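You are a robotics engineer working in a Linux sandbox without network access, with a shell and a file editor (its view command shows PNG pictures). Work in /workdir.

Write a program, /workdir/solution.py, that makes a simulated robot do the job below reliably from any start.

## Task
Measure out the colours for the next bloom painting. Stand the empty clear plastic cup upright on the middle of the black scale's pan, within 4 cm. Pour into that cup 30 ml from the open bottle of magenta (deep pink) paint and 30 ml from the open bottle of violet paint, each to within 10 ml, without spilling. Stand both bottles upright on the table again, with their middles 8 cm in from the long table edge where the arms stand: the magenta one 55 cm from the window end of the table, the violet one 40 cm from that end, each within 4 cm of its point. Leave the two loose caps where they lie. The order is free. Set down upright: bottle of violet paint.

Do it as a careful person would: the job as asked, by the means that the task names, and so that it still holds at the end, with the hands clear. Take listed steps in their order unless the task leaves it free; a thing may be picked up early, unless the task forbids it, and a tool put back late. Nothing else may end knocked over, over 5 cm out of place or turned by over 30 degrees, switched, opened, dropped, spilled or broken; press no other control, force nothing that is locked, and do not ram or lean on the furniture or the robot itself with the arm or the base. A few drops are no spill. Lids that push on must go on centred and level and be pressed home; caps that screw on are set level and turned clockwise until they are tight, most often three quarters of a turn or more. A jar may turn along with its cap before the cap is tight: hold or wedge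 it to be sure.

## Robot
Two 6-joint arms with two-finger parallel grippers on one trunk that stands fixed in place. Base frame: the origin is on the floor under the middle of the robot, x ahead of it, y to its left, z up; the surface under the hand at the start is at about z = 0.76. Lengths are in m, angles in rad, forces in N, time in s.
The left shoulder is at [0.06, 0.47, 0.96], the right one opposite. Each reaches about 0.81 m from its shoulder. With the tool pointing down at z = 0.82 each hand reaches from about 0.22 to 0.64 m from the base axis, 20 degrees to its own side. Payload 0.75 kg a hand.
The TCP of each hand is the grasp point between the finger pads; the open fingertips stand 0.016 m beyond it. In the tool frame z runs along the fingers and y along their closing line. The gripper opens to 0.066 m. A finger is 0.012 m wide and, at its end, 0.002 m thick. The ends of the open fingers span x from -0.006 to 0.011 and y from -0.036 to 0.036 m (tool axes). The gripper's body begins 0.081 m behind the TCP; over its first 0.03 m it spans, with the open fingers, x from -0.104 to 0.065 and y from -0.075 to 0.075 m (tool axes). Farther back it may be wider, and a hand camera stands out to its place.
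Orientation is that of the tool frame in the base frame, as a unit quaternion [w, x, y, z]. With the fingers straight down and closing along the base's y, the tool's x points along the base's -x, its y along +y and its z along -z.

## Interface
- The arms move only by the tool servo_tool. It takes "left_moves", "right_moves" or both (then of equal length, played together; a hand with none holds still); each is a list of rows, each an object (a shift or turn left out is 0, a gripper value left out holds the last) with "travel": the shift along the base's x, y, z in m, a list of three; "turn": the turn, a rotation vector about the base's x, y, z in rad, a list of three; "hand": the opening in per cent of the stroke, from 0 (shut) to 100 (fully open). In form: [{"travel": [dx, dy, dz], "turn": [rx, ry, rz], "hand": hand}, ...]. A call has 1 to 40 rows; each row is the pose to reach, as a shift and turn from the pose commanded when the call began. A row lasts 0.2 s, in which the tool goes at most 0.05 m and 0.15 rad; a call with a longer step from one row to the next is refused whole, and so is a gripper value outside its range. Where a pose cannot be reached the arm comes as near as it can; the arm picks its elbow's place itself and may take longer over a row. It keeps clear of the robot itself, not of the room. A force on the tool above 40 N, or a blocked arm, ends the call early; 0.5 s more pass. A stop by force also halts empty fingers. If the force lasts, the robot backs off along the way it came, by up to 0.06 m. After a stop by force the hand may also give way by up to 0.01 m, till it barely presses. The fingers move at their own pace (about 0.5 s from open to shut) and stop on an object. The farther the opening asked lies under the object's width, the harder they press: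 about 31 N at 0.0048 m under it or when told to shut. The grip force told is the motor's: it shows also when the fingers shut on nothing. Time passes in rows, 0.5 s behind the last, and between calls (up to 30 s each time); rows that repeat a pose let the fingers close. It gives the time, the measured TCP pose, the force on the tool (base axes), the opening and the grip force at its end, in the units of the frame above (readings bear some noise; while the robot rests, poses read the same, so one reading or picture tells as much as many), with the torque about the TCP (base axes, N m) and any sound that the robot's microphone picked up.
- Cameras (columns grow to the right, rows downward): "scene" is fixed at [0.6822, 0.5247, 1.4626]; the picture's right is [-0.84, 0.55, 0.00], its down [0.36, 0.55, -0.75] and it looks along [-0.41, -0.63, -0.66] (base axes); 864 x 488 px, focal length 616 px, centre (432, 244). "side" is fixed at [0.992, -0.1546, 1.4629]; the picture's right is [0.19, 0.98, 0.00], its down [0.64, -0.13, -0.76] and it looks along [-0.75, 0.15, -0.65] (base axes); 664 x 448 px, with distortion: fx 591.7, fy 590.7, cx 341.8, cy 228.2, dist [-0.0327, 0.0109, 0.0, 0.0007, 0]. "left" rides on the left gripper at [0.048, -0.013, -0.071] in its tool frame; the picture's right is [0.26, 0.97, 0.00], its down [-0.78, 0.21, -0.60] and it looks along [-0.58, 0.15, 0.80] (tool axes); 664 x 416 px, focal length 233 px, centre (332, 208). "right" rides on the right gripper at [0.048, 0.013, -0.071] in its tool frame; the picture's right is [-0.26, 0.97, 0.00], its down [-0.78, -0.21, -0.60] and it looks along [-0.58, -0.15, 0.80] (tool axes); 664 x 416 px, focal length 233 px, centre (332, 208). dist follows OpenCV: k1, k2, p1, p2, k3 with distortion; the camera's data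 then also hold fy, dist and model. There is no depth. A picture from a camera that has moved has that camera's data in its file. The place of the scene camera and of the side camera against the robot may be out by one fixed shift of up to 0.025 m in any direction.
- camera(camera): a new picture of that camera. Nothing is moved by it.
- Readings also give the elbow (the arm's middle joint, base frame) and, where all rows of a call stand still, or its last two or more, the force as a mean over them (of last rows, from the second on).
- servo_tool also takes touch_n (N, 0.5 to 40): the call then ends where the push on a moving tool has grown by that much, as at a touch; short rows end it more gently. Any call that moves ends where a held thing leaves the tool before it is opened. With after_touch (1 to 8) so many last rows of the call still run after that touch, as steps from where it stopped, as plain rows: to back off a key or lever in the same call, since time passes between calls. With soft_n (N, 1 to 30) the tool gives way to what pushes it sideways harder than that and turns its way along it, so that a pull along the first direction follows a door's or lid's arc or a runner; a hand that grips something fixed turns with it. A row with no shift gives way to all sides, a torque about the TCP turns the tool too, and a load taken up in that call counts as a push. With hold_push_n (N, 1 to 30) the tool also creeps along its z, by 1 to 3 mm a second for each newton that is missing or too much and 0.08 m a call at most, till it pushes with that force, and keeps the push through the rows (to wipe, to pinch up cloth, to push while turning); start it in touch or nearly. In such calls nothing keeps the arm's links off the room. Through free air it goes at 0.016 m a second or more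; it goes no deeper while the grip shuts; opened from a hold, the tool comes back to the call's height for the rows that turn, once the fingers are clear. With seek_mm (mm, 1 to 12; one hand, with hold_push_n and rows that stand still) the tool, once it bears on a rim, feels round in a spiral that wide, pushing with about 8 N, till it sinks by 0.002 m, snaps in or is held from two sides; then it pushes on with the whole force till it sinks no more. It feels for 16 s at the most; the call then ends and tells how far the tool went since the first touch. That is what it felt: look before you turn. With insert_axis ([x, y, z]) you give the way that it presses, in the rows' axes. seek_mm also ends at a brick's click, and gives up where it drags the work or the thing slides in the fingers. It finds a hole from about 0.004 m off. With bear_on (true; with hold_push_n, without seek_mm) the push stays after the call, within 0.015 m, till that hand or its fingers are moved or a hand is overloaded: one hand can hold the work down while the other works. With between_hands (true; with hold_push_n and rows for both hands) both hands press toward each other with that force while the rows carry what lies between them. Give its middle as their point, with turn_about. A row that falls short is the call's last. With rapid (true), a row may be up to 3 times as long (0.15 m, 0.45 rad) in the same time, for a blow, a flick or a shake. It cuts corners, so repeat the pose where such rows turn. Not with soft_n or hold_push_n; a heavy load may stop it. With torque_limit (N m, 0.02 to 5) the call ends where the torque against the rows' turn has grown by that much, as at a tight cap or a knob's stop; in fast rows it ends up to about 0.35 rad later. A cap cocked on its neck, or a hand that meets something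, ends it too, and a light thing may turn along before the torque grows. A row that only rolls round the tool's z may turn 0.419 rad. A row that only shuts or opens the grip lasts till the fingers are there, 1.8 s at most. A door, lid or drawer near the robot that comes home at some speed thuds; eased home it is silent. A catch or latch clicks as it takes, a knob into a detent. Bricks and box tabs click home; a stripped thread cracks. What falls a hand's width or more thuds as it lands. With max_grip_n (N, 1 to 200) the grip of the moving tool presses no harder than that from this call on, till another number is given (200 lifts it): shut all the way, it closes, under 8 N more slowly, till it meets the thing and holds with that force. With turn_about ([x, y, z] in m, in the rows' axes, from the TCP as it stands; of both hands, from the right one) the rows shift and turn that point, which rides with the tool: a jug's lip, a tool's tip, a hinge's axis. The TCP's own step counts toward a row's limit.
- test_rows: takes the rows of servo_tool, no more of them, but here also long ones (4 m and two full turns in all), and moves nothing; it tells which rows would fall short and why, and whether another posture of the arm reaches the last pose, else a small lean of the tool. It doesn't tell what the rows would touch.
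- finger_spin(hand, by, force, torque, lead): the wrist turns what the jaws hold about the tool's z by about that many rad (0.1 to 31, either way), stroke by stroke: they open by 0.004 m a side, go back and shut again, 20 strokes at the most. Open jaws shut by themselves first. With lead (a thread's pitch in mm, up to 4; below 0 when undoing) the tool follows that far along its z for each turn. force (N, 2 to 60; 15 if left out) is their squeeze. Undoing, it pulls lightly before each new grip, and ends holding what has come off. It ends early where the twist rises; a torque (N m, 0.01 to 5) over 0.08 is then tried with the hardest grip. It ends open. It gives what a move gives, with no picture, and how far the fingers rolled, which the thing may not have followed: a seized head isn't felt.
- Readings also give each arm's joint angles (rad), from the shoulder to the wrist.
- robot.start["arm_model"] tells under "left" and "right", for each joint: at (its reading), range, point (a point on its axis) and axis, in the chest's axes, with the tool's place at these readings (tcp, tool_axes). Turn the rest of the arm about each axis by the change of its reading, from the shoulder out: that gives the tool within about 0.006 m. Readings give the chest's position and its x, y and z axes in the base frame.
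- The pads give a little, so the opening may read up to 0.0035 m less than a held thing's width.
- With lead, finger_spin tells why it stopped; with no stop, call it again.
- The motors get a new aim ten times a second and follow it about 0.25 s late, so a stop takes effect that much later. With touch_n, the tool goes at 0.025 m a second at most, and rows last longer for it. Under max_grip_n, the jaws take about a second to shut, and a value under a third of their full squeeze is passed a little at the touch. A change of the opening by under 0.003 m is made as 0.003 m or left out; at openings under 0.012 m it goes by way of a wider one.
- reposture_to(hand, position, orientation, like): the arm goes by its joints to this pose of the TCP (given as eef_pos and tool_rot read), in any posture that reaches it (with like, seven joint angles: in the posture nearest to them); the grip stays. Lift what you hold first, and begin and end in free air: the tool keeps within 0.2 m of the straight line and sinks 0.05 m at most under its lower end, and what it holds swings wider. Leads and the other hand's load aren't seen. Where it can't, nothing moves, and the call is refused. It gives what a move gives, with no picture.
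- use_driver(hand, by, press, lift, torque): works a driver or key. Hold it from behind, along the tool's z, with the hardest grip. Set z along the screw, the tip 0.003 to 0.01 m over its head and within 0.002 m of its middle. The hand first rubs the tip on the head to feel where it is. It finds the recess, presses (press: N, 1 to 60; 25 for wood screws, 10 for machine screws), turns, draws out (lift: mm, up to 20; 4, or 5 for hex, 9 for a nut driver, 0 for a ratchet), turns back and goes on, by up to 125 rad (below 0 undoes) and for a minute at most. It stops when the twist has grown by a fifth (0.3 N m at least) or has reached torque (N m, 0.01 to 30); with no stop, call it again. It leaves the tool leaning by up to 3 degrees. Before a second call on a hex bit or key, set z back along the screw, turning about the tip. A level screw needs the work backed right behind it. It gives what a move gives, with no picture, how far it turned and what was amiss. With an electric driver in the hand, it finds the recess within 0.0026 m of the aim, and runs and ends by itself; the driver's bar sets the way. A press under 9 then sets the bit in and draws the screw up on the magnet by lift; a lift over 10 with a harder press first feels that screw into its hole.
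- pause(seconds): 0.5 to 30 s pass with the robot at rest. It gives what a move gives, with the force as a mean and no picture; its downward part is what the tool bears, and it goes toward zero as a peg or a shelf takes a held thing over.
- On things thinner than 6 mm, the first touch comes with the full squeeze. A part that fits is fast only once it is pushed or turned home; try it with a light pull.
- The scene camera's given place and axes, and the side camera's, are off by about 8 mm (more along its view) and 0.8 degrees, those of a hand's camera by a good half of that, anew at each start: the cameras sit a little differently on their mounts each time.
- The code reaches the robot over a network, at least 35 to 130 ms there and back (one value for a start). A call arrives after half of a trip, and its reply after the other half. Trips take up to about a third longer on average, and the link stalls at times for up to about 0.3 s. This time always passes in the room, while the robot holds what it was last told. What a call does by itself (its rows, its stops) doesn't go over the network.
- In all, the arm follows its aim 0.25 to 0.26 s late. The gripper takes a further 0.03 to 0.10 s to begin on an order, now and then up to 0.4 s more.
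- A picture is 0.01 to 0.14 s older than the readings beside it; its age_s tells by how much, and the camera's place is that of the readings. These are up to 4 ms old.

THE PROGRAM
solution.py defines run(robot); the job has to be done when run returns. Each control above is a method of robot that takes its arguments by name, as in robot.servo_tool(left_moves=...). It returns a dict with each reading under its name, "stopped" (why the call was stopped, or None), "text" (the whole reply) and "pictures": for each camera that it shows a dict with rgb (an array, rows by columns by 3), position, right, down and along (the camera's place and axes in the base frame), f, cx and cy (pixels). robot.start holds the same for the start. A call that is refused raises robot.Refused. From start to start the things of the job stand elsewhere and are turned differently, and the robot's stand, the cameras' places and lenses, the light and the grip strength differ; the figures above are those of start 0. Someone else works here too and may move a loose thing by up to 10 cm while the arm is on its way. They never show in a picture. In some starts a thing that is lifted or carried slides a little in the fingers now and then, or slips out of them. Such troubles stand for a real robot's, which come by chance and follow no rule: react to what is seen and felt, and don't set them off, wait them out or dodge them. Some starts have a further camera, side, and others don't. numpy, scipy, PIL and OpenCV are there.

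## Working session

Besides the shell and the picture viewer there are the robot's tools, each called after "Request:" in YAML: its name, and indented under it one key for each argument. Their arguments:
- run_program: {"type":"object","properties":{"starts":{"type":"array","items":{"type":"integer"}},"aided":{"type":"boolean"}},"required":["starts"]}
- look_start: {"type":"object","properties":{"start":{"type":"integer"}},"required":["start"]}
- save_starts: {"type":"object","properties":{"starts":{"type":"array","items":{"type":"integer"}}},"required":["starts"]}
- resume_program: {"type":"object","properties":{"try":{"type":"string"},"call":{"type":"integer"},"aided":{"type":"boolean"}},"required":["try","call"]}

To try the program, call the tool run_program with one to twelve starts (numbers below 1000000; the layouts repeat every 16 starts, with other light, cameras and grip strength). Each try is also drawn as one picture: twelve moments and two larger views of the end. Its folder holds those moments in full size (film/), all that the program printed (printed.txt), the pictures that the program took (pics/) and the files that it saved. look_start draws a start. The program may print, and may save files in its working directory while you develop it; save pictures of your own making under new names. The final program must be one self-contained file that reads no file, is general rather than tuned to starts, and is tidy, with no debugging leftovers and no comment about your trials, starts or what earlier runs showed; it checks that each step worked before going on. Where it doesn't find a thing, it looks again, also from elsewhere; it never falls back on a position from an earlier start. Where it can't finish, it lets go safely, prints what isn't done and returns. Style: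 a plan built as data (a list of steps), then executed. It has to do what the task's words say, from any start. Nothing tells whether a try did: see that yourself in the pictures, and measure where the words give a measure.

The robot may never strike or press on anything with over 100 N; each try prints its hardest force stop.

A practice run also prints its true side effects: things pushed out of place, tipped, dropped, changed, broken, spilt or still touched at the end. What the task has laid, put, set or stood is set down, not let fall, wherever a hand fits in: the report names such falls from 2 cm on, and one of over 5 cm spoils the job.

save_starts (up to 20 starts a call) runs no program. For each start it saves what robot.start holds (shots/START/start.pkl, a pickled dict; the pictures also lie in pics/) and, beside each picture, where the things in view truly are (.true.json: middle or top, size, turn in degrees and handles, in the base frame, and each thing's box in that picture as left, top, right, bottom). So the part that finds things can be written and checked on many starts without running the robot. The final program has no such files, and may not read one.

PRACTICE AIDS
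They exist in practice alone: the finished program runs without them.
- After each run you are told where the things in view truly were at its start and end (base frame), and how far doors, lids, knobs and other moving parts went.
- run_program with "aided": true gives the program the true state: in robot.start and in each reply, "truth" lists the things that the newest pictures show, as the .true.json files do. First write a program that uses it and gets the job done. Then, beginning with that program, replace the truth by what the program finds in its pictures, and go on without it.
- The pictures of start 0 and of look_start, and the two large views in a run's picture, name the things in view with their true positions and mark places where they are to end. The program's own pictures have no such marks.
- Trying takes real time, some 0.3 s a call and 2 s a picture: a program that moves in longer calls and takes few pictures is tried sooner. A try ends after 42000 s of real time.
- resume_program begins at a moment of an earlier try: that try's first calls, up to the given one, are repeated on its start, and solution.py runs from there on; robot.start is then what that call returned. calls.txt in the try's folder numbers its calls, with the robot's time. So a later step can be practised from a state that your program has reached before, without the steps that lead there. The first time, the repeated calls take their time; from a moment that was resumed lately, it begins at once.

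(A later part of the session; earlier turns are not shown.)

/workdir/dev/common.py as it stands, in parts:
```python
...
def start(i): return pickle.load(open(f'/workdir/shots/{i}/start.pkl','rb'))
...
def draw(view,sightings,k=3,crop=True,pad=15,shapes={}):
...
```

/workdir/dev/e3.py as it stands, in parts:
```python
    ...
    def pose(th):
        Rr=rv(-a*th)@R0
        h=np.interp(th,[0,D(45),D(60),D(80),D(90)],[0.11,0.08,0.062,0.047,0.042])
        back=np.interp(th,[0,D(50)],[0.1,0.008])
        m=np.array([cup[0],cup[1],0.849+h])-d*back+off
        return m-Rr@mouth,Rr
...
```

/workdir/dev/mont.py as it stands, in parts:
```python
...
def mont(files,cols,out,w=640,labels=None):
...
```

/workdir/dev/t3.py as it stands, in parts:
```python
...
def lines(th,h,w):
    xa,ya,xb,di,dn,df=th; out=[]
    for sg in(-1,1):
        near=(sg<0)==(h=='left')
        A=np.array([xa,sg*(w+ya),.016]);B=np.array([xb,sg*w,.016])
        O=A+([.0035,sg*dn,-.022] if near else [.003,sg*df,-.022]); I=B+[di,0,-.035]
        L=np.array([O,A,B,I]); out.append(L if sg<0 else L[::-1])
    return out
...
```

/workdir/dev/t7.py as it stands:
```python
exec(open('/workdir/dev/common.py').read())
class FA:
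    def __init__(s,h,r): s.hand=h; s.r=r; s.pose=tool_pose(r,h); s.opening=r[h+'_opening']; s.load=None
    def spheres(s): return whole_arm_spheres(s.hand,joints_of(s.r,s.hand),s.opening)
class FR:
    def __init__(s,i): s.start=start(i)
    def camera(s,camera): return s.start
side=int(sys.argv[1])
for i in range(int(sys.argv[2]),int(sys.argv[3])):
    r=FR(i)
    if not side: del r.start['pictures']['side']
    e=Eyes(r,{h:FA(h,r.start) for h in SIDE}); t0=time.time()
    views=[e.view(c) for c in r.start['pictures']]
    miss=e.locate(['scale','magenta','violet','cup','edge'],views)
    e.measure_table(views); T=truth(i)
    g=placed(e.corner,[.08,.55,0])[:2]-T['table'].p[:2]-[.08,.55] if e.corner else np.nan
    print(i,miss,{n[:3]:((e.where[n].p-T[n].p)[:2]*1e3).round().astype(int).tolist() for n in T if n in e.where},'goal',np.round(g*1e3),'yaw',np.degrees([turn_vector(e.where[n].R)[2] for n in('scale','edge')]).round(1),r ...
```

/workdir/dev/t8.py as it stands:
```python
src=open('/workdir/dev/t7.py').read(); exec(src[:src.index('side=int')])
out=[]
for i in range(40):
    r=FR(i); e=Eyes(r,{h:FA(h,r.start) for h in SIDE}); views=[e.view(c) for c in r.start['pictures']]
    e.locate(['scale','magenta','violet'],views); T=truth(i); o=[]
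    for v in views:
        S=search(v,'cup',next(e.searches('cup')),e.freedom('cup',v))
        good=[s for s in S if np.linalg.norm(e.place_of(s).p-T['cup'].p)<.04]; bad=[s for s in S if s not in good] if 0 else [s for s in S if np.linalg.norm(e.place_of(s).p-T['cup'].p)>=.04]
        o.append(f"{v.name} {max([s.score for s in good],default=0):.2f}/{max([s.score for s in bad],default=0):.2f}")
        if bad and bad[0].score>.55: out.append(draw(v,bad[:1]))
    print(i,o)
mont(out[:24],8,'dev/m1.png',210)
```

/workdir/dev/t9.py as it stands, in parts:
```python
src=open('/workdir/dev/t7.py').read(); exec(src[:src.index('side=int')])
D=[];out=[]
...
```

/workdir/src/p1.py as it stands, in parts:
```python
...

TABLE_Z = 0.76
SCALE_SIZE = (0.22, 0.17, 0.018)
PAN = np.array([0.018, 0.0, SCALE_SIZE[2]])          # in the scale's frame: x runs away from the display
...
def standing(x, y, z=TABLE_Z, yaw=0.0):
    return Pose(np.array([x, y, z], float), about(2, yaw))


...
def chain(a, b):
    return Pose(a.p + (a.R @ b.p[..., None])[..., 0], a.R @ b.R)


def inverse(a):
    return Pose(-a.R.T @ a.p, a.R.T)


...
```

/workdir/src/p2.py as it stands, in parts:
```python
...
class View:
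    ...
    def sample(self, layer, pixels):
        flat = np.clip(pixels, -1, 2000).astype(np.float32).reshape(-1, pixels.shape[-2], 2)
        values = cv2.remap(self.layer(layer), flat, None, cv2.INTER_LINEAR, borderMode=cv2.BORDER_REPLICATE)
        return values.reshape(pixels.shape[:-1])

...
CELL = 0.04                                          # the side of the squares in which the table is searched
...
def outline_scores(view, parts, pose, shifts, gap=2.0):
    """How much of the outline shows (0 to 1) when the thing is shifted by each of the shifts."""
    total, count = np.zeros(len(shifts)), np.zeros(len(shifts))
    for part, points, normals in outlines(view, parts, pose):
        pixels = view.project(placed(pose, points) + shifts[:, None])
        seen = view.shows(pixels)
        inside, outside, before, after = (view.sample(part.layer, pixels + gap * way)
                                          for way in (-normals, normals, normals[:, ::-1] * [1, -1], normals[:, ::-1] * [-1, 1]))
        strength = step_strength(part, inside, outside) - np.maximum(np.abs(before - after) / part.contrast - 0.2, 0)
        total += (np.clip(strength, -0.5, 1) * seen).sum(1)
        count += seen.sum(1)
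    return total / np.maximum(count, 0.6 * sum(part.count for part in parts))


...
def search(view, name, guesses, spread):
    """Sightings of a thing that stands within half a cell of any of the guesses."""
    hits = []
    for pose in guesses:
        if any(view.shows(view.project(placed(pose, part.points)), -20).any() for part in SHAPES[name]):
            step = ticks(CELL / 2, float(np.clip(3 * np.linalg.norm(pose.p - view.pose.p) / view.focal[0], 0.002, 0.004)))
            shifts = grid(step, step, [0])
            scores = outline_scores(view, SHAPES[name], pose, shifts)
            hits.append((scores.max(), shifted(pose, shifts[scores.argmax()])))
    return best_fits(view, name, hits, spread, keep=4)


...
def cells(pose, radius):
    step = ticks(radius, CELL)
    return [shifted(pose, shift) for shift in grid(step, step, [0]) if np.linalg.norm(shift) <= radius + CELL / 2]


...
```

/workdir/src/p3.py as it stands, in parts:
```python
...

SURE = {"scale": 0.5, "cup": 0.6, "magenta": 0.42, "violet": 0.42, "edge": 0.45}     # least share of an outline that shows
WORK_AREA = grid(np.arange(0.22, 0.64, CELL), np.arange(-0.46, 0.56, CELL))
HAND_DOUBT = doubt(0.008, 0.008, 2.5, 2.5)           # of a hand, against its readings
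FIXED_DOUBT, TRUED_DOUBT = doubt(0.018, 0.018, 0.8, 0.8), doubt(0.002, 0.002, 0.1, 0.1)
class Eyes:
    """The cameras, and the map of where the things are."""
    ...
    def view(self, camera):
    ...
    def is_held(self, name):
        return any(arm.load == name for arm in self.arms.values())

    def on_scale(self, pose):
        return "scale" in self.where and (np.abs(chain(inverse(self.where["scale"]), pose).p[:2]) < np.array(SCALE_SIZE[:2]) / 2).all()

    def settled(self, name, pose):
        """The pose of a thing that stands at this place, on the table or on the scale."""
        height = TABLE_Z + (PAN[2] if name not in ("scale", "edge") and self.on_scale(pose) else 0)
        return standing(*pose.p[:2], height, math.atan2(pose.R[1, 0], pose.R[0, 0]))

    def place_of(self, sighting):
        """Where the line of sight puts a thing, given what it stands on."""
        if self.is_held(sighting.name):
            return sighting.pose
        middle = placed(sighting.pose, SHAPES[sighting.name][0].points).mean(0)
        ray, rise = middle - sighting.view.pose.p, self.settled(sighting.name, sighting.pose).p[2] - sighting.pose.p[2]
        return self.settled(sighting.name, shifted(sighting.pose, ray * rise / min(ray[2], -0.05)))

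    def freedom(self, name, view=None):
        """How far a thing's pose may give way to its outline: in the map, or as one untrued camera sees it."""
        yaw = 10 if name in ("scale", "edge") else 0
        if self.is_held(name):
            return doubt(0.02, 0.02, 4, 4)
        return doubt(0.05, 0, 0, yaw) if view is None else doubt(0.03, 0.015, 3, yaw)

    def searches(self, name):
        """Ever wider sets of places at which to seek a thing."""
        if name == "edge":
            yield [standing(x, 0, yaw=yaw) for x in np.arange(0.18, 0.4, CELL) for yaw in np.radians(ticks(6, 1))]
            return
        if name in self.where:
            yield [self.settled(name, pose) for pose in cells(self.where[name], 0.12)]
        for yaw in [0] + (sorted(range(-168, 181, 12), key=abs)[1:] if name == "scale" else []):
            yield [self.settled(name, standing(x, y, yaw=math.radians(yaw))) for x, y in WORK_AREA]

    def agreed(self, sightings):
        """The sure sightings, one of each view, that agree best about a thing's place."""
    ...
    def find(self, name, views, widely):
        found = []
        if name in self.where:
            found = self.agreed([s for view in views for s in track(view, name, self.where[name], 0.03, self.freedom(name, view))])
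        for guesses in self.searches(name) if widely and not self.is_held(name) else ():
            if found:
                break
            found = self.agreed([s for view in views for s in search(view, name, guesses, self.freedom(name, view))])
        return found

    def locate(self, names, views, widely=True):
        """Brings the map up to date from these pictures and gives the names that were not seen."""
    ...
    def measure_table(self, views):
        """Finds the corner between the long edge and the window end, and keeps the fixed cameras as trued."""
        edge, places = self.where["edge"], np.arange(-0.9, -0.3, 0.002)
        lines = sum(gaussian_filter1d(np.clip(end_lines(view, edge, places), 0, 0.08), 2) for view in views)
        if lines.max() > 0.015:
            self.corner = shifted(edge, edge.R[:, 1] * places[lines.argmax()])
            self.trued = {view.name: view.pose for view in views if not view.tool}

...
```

View /workdir/dev/m1.png

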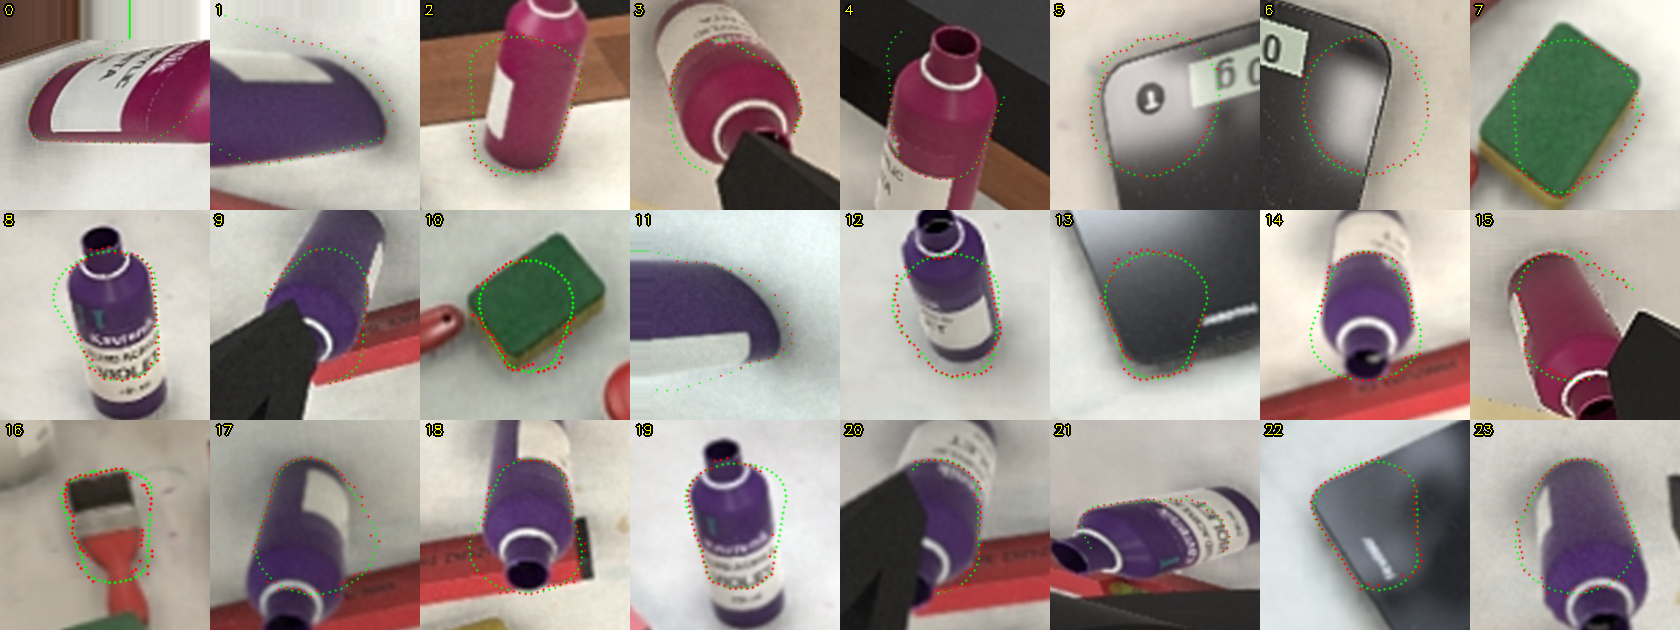

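```bash
cd /workdir; python3 - <<'E'
s=open('src/p2.py').read()
s=s.replace('''np.maximum(np.abs(before - after) / part.contrast - 0.2, 0)''','''0.5 * np.maximum(np.abs(before - after) / part.contrast - 0.6, 0)''')
s=s.replace('''        total += (np.clip(strength, -0.5, 1) * seen).sum(1)
''','''        strength = np.clip(strength, -0.5, 1)
        if part.sign == 0 and pose.p[2] < TABLE_Z + PAN[2] / 2:
            within = (pixels + pixels.mean(1, keepdims=True)) / 2
            strength *= np.interp((view.sample("grey", within) > 0.45).mean(1, keepdims=True), [0.4, 0.9], [0.5, 1])
        total += (strength * seen).sum(1)
''')
open('src/p2.py','w').write(s)
E
python3 dev/t9.py | grep runs/ ; python3 dev/t8.py | tr -d "[]',"
```

```text
runs/006_start0/pics/035_left.png 0.6272135972976685
runs/006_start0/pics/036_scene.png 0.8821379542350769
runs/006_start0/pics/039_scene.png 0.3745192885398865
runs/006_start0/pics/076_scene.png 0.7465633153915405
runs/006_start0/pics/077_side.png 0.3580605983734131
runs/006_start0/pics/099_scene.png 0.8500990271568298
runs/006_start0/pics/100_side.png 0.5572808980941772
runs/006_start0/pics/113_left.png 0.7457996010780334
runs/006_start0/pics/114_scene.png 0.6294485330581665
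0 scene 0.85/0.53 right 0.00/0.70 left 0.80/0.59 side 0.86/0.67
1 scene 0.88/0.37 right 0.93/0.53 left 0.92/0.51 side 1.00/0.40
2 scene 0.86/0.68 right 0.91/0.68 left 0.82/0.64 side 0.98/0.68
3 scene 0.95/0.47 right 0.83/0.55 left 0.97/0.58 side 0.91/0.29
4 scene 0.89/0.61 right 0.94/0.54 left 0.78/0.45 side 0.98/0.76
5 scene 0.91/0.56 right 0.60/0.50 left 0.81/0.61 side 0.96/0.61
6 scene 0.81/0.47 right 0.94/0.54 left 0.94/0.47 side 0.92/0.67
7 scene 0.89/0.71 right 0.60/0.57 left 0.79/0.52 side 0.72/0.60
8 scene 0.80/0.61 right 0.70/0.49 left 0.88/0.63 side 0.91/0.47
9 scene 0.89/0.67 right 0.42/0.51 left 0.71/0.42 side 0.97/0.52
10 scene 0.95/0.50 right 0.62/0.54 left 0.75/0.57 side 0.95/0.70
11 scene 0.96/0.55 right 0.00/0.51 left 0.91/0.71 side 1.00/0.78
12 scene 0.97/0.47 right 0.62/0.51 left 0.83/0.53 side 0.83/0.53
13 scene 0.90/0.53 right 0.81/0.57 left 0.79/0.44 side 0.81/0.46
14 scene 0.92/0.52 right 0.00/0.59 left 0.73/0.22 side 0.96/0.68
15 scene 0.98/0.67 right 0.55/0.66 left 0.63/0.58 side 0.84/0.51
16 scene 0.76/0.64 right 0.52/0.41 left 0.83/0.68 side 0.73/0.53
17 scene 0.98/0.57 right 0.92/0.58 left 0.91/0.63 side 0.94/0.59
18 scene 1.00/0.55 right 0.81/0.54 left 0.76/0.39 side 0.81/0.70
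19 scene 0.00/0.54 right 0.00/0.51 left 0.91/0.51 side 0.85/0.27
20 scene 0.91/0.51 right 0.89/0.63 left 0.79/0.49 side 0.79/0.57
21 scene 1.00/0.58 right 0.00/0.51 left 0.79/0.48 side 0.83/0.62
22 scene 0.87/0.52 right 0.00/0.53 left 0.94/0.71 side 0.95/0.81
23 scene 0.87/0.56 right 0.76/0.44 left 0.84/0.64 side 0.87/0.51
24 scene 0.95/0.61 right 0.93/0.42 left 0.81/0.57 side 1.00/0.69
25 scene 0.93/0.60 right 0.00/0.66 left 0.83/0.73 side 0.96/0.70
26 scene 0.99/0.48 right 0.00/0.56 left 0.80/0.45 side 0.98/0.78
27 scene 0.72/0.47 right 0.00/0.55 left 0.82/0.52 side 0.92/0.65
28 scene 0.80/0.43 right 0.00/0.48 left 0.82/0.54 side 0.98/0.64
29 scene 0.94/0.59 right 0.00/0.58 left 0.89/0.56 side 0.79/0.48
30 scene 0.96/0.55 right 0.00/0.73 left 0.89/0.53 side 1.00/0.73
31 scene 0.72/0.50 right 0.42/0.55 left 0.91/0.00 side 0.87/0.51
32 scene 1.00/0.48 right 0.00/0.31 left 0.79/0.55 side 0.76/0.54
33 scene 0.97/0.39 right 0.00/0.53 left 0.84/0.61 side 0.95/0.53
34 scene 0.98/0.71 right 0.99/0.64 left 0.73/0.50 side 0.91/0.51
35 scene 0.90/0.51 right 0.55/0.48 left 0.96/0.58 side 0.94/0.83
36 scene 0.75/0.57 right 0.83/0.58 left 0.76/0.48 side 0.95/0.69
37 scene 0.92/0.56 right 0.34/0.46 left 0.86/0.48 side 1.00/0.66
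38 scene 0.82/0.51 right 0.00/0.53 left 0.92/0.50 side 0.84/0.62
39 scene 0.73/0.60 right 0.00/0.57 left 0.85/0.58 side 0.94/0.43
```

```bash
cd /workdir; python3 - <<'E'
s=open('src/p2.py').read()
a=s.index("        strength = np.clip(strength, -0.5, 1)\n"); b=s.index("        count += seen.sum(1)")
s=s[:a]+"        total += (np.clip(strength, -0.5, 1) * seen).sum(1)\n"+s[b:]
open('src/p2.py','w').write(s)
s=open('src/p3.py').read()
s=s.replace('''    def on_scale(self, pose):
        return "scale" in self.where and (np.abs(chain(inverse(self.where["scale"]), pose).p[:2]) < np.array(SCALE_SIZE[:2]) / 2).all()
''','''    def inside_scale(self, pose):
        """How far a place lies inside the scale's outline; negative outside."""
        if "scale" not in self.where:
            return -1.0
        return (np.array(SCALE_SIZE[:2]) / 2 - np.abs(chain(inverse(self.where["scale"]), pose).p[:2])).min()

    def has_room(self, name, pose):
        """Whether a cup or a bottle could stand there, beside what has been found before it."""
        if name in ("scale", "edge"):
            return True
        bottles = [self.where[other] for other in PAINTS if other in self.where and other != name and not self.is_held(other)]
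        return abs(self.inside_scale(pose)) > 0.01 and all(np.linalg.norm((bottle.p - pose.p)[:2]) > 0.05 for bottle in bottles)
''')
s=s.replace('and self.on_scale(pose) else 0)','and self.inside_scale(pose) > 0 else 0)')
s=s.replace('''            yield [self.settled(name, pose) for pose in cells(self.where[name], 0.12)]
''','''            yield cells(self.where[name], 0.12)
''').replace('''            yield [self.settled(name, standing(x, y, yaw=math.radians(yaw))) for x, y in WORK_AREA]
''','''            yield [standing(x, y, yaw=math.radians(yaw)) for x, y in WORK_AREA]
''')
s=s.replace('''            found = self.agreed([s for view in views for s in search(view, name, guesses, self.freedom(name, view))])
''','''            guesses = [self.settled(name, guess) for guess in guesses]
            found = [s for view in views for s in search(view, name, guesses, self.freedom(name, view))]
            found = self.agreed([s for s in found if self.has_room(name, self.place_of(s))])
''')
s=s.replace('np.arange(0.22, 0.64, CELL)','np.arange(0.22, 0.6, CELL)').replace('"cup": 0.6,','"cup": 0.55,')
s=s.replace('edge.R[:, 1] * places[lines.argmax()])','edge.R[:, 1] * (places[lines.argmax()] + END_GAP))')
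s=s.replace('''HAND_DOUBT =''','''END_GAP = 0.01                                       # the dark line lies this far past the table's end, at the wall
HAND_DOUBT =''')
open('src/p3.py','w').write(s)
s=open('src/p2.py').read().replace('spread, keep=4)','spread, keep=6)'); open('src/p2.py','w').write(s)
s=open('src/p1.py').read().replace('TABLE_Z = 0.76\n','PAINTS = ("violet", "magenta")\nTABLE_Z = 0.76\n'); open('src/p1.py','w').write(s)
E
sed -i "s/^    print(i,miss/    if miss or not e.corner or abs(g).max()>.015 or any(abs(e.where[n].p-T[n].p).max()>.013 for n in T if n in e.where): print(i,miss/" dev/t7.py
export OMP_NUM_THREADS=1 OPENBLAS_NUM_THREADS=1; python3 dev/t7.py 1 0 40 > /tmp/a.txt 2>&1 & python3 dev/t7.py 0 0 40 > /tmp/b.txt 2>&1; wait; cat /tmp/a.txt; echo; cat /tmp/b.txt
```

```text
27 [] {'cup': [13, 2], 'sca': [12, 2], 'vio': [9, 0], 'mag': [14, 4]} goal [5. 5.] yaw [-0.3 -0.3] 4.9
38 [] {'cup': [-3, -7], 'sca': [0, -8], 'vio': [-4, -7], 'mag': [-4, -8]} goal [-3. 16.] yaw [0.1 0. ] 4.3

6 [] {'cup': [-3, -7], 'sca': [-2, -10], 'vio': [4, -13], 'mag': [-4, -8]} goal [ -5. -15.] yaw [0.6 0.5] 3.7
11 [] {'cup': [14, 3], 'sca': [7, 3], 'vio': [3, -1], 'mag': [13, 5]} goal nan yaw [-1.1 -0.9] 3.6
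27 [] {'cup': [17, 6], 'sca': [9, 4], 'vio': [8, -2], 'mag': [15, 9]} goal [ 1. 12.] yaw [-0.7 -0.9] 3.7
38 [] {'cup': [-1, -3], 'sca': [2, -4], 'vio': [-3, -3], 'mag': [-2, -4]} goal [-0. 29.] yaw [-0.2 -0. ] 3.2
39 [] {'cup': [-4, -466], 'sca': [5, -5], 'vio': [8, -9], 'mag': [5, -2]} goal [  1. -17.] yaw [0.7 0.4] 3.6
```

```bash
cd /workdir; cat > dev/t8.py <<'E'
src=open('/workdir/dev/t7.py').read(); exec(src[:src.index('side=int')])
i=39; r=FR(i); del r.start['pictures']['side']; e=Eyes(r,{h:FA(h,r.start) for h in SIDE}); views=[e.view(c) for c in r.start['pictures']]
e.locate(['scale','magenta','violet'],views); out=[]
for v in views:
    for s in search(v,'cup',[e.settled('cup',g) for g in next(e.searches('cup'))],e.freedom('cup',v)):
        print(v.name,round(s.score,2),e.place_of(s).p,e.has_room('cup',e.place_of(s))); out.append(draw(v,[s]))
mont(out,6,'dev/m1.png',210)
E
python3 dev/t8.py
```

```text
scene 0.72 [0.517 0.26  0.76 ] True
scene 0.72 [0.517 0.26  0.76 ] True
scene 0.63 [ 0.421 -0.113  0.76 ] False
scene 0.6 [ 0.419 -0.205  0.76 ] True
scene 0.54 [ 0.538 -0.169  0.76 ] True
scene 0.47 [ 0.543 -0.076  0.76 ] True
right 0.63 [ 0.504 -0.2    0.76 ] True
right 0.61 [0.451 0.375 0.76 ] False
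right 0.56 [ 0.454 -0.172  0.76 ] False
right 0.55 [0.449 0.373 0.76 ] False
right 0.55 [ 0.417 -0.155  0.76 ] False
right 0.54 [0.36  0.052 0.778] True
left 0.85 [0.517 0.262 0.76 ] True
left 0.84 [0.517 0.262 0.76 ] True
left 0.67 [0.315 0.171 0.778] True
left 0.65 [ 0.462 -0.225  0.76 ] True
left 0.58 [0.323 0.167 0.778] True
left 0.53 [0.432 0.371 0.76 ] False
```

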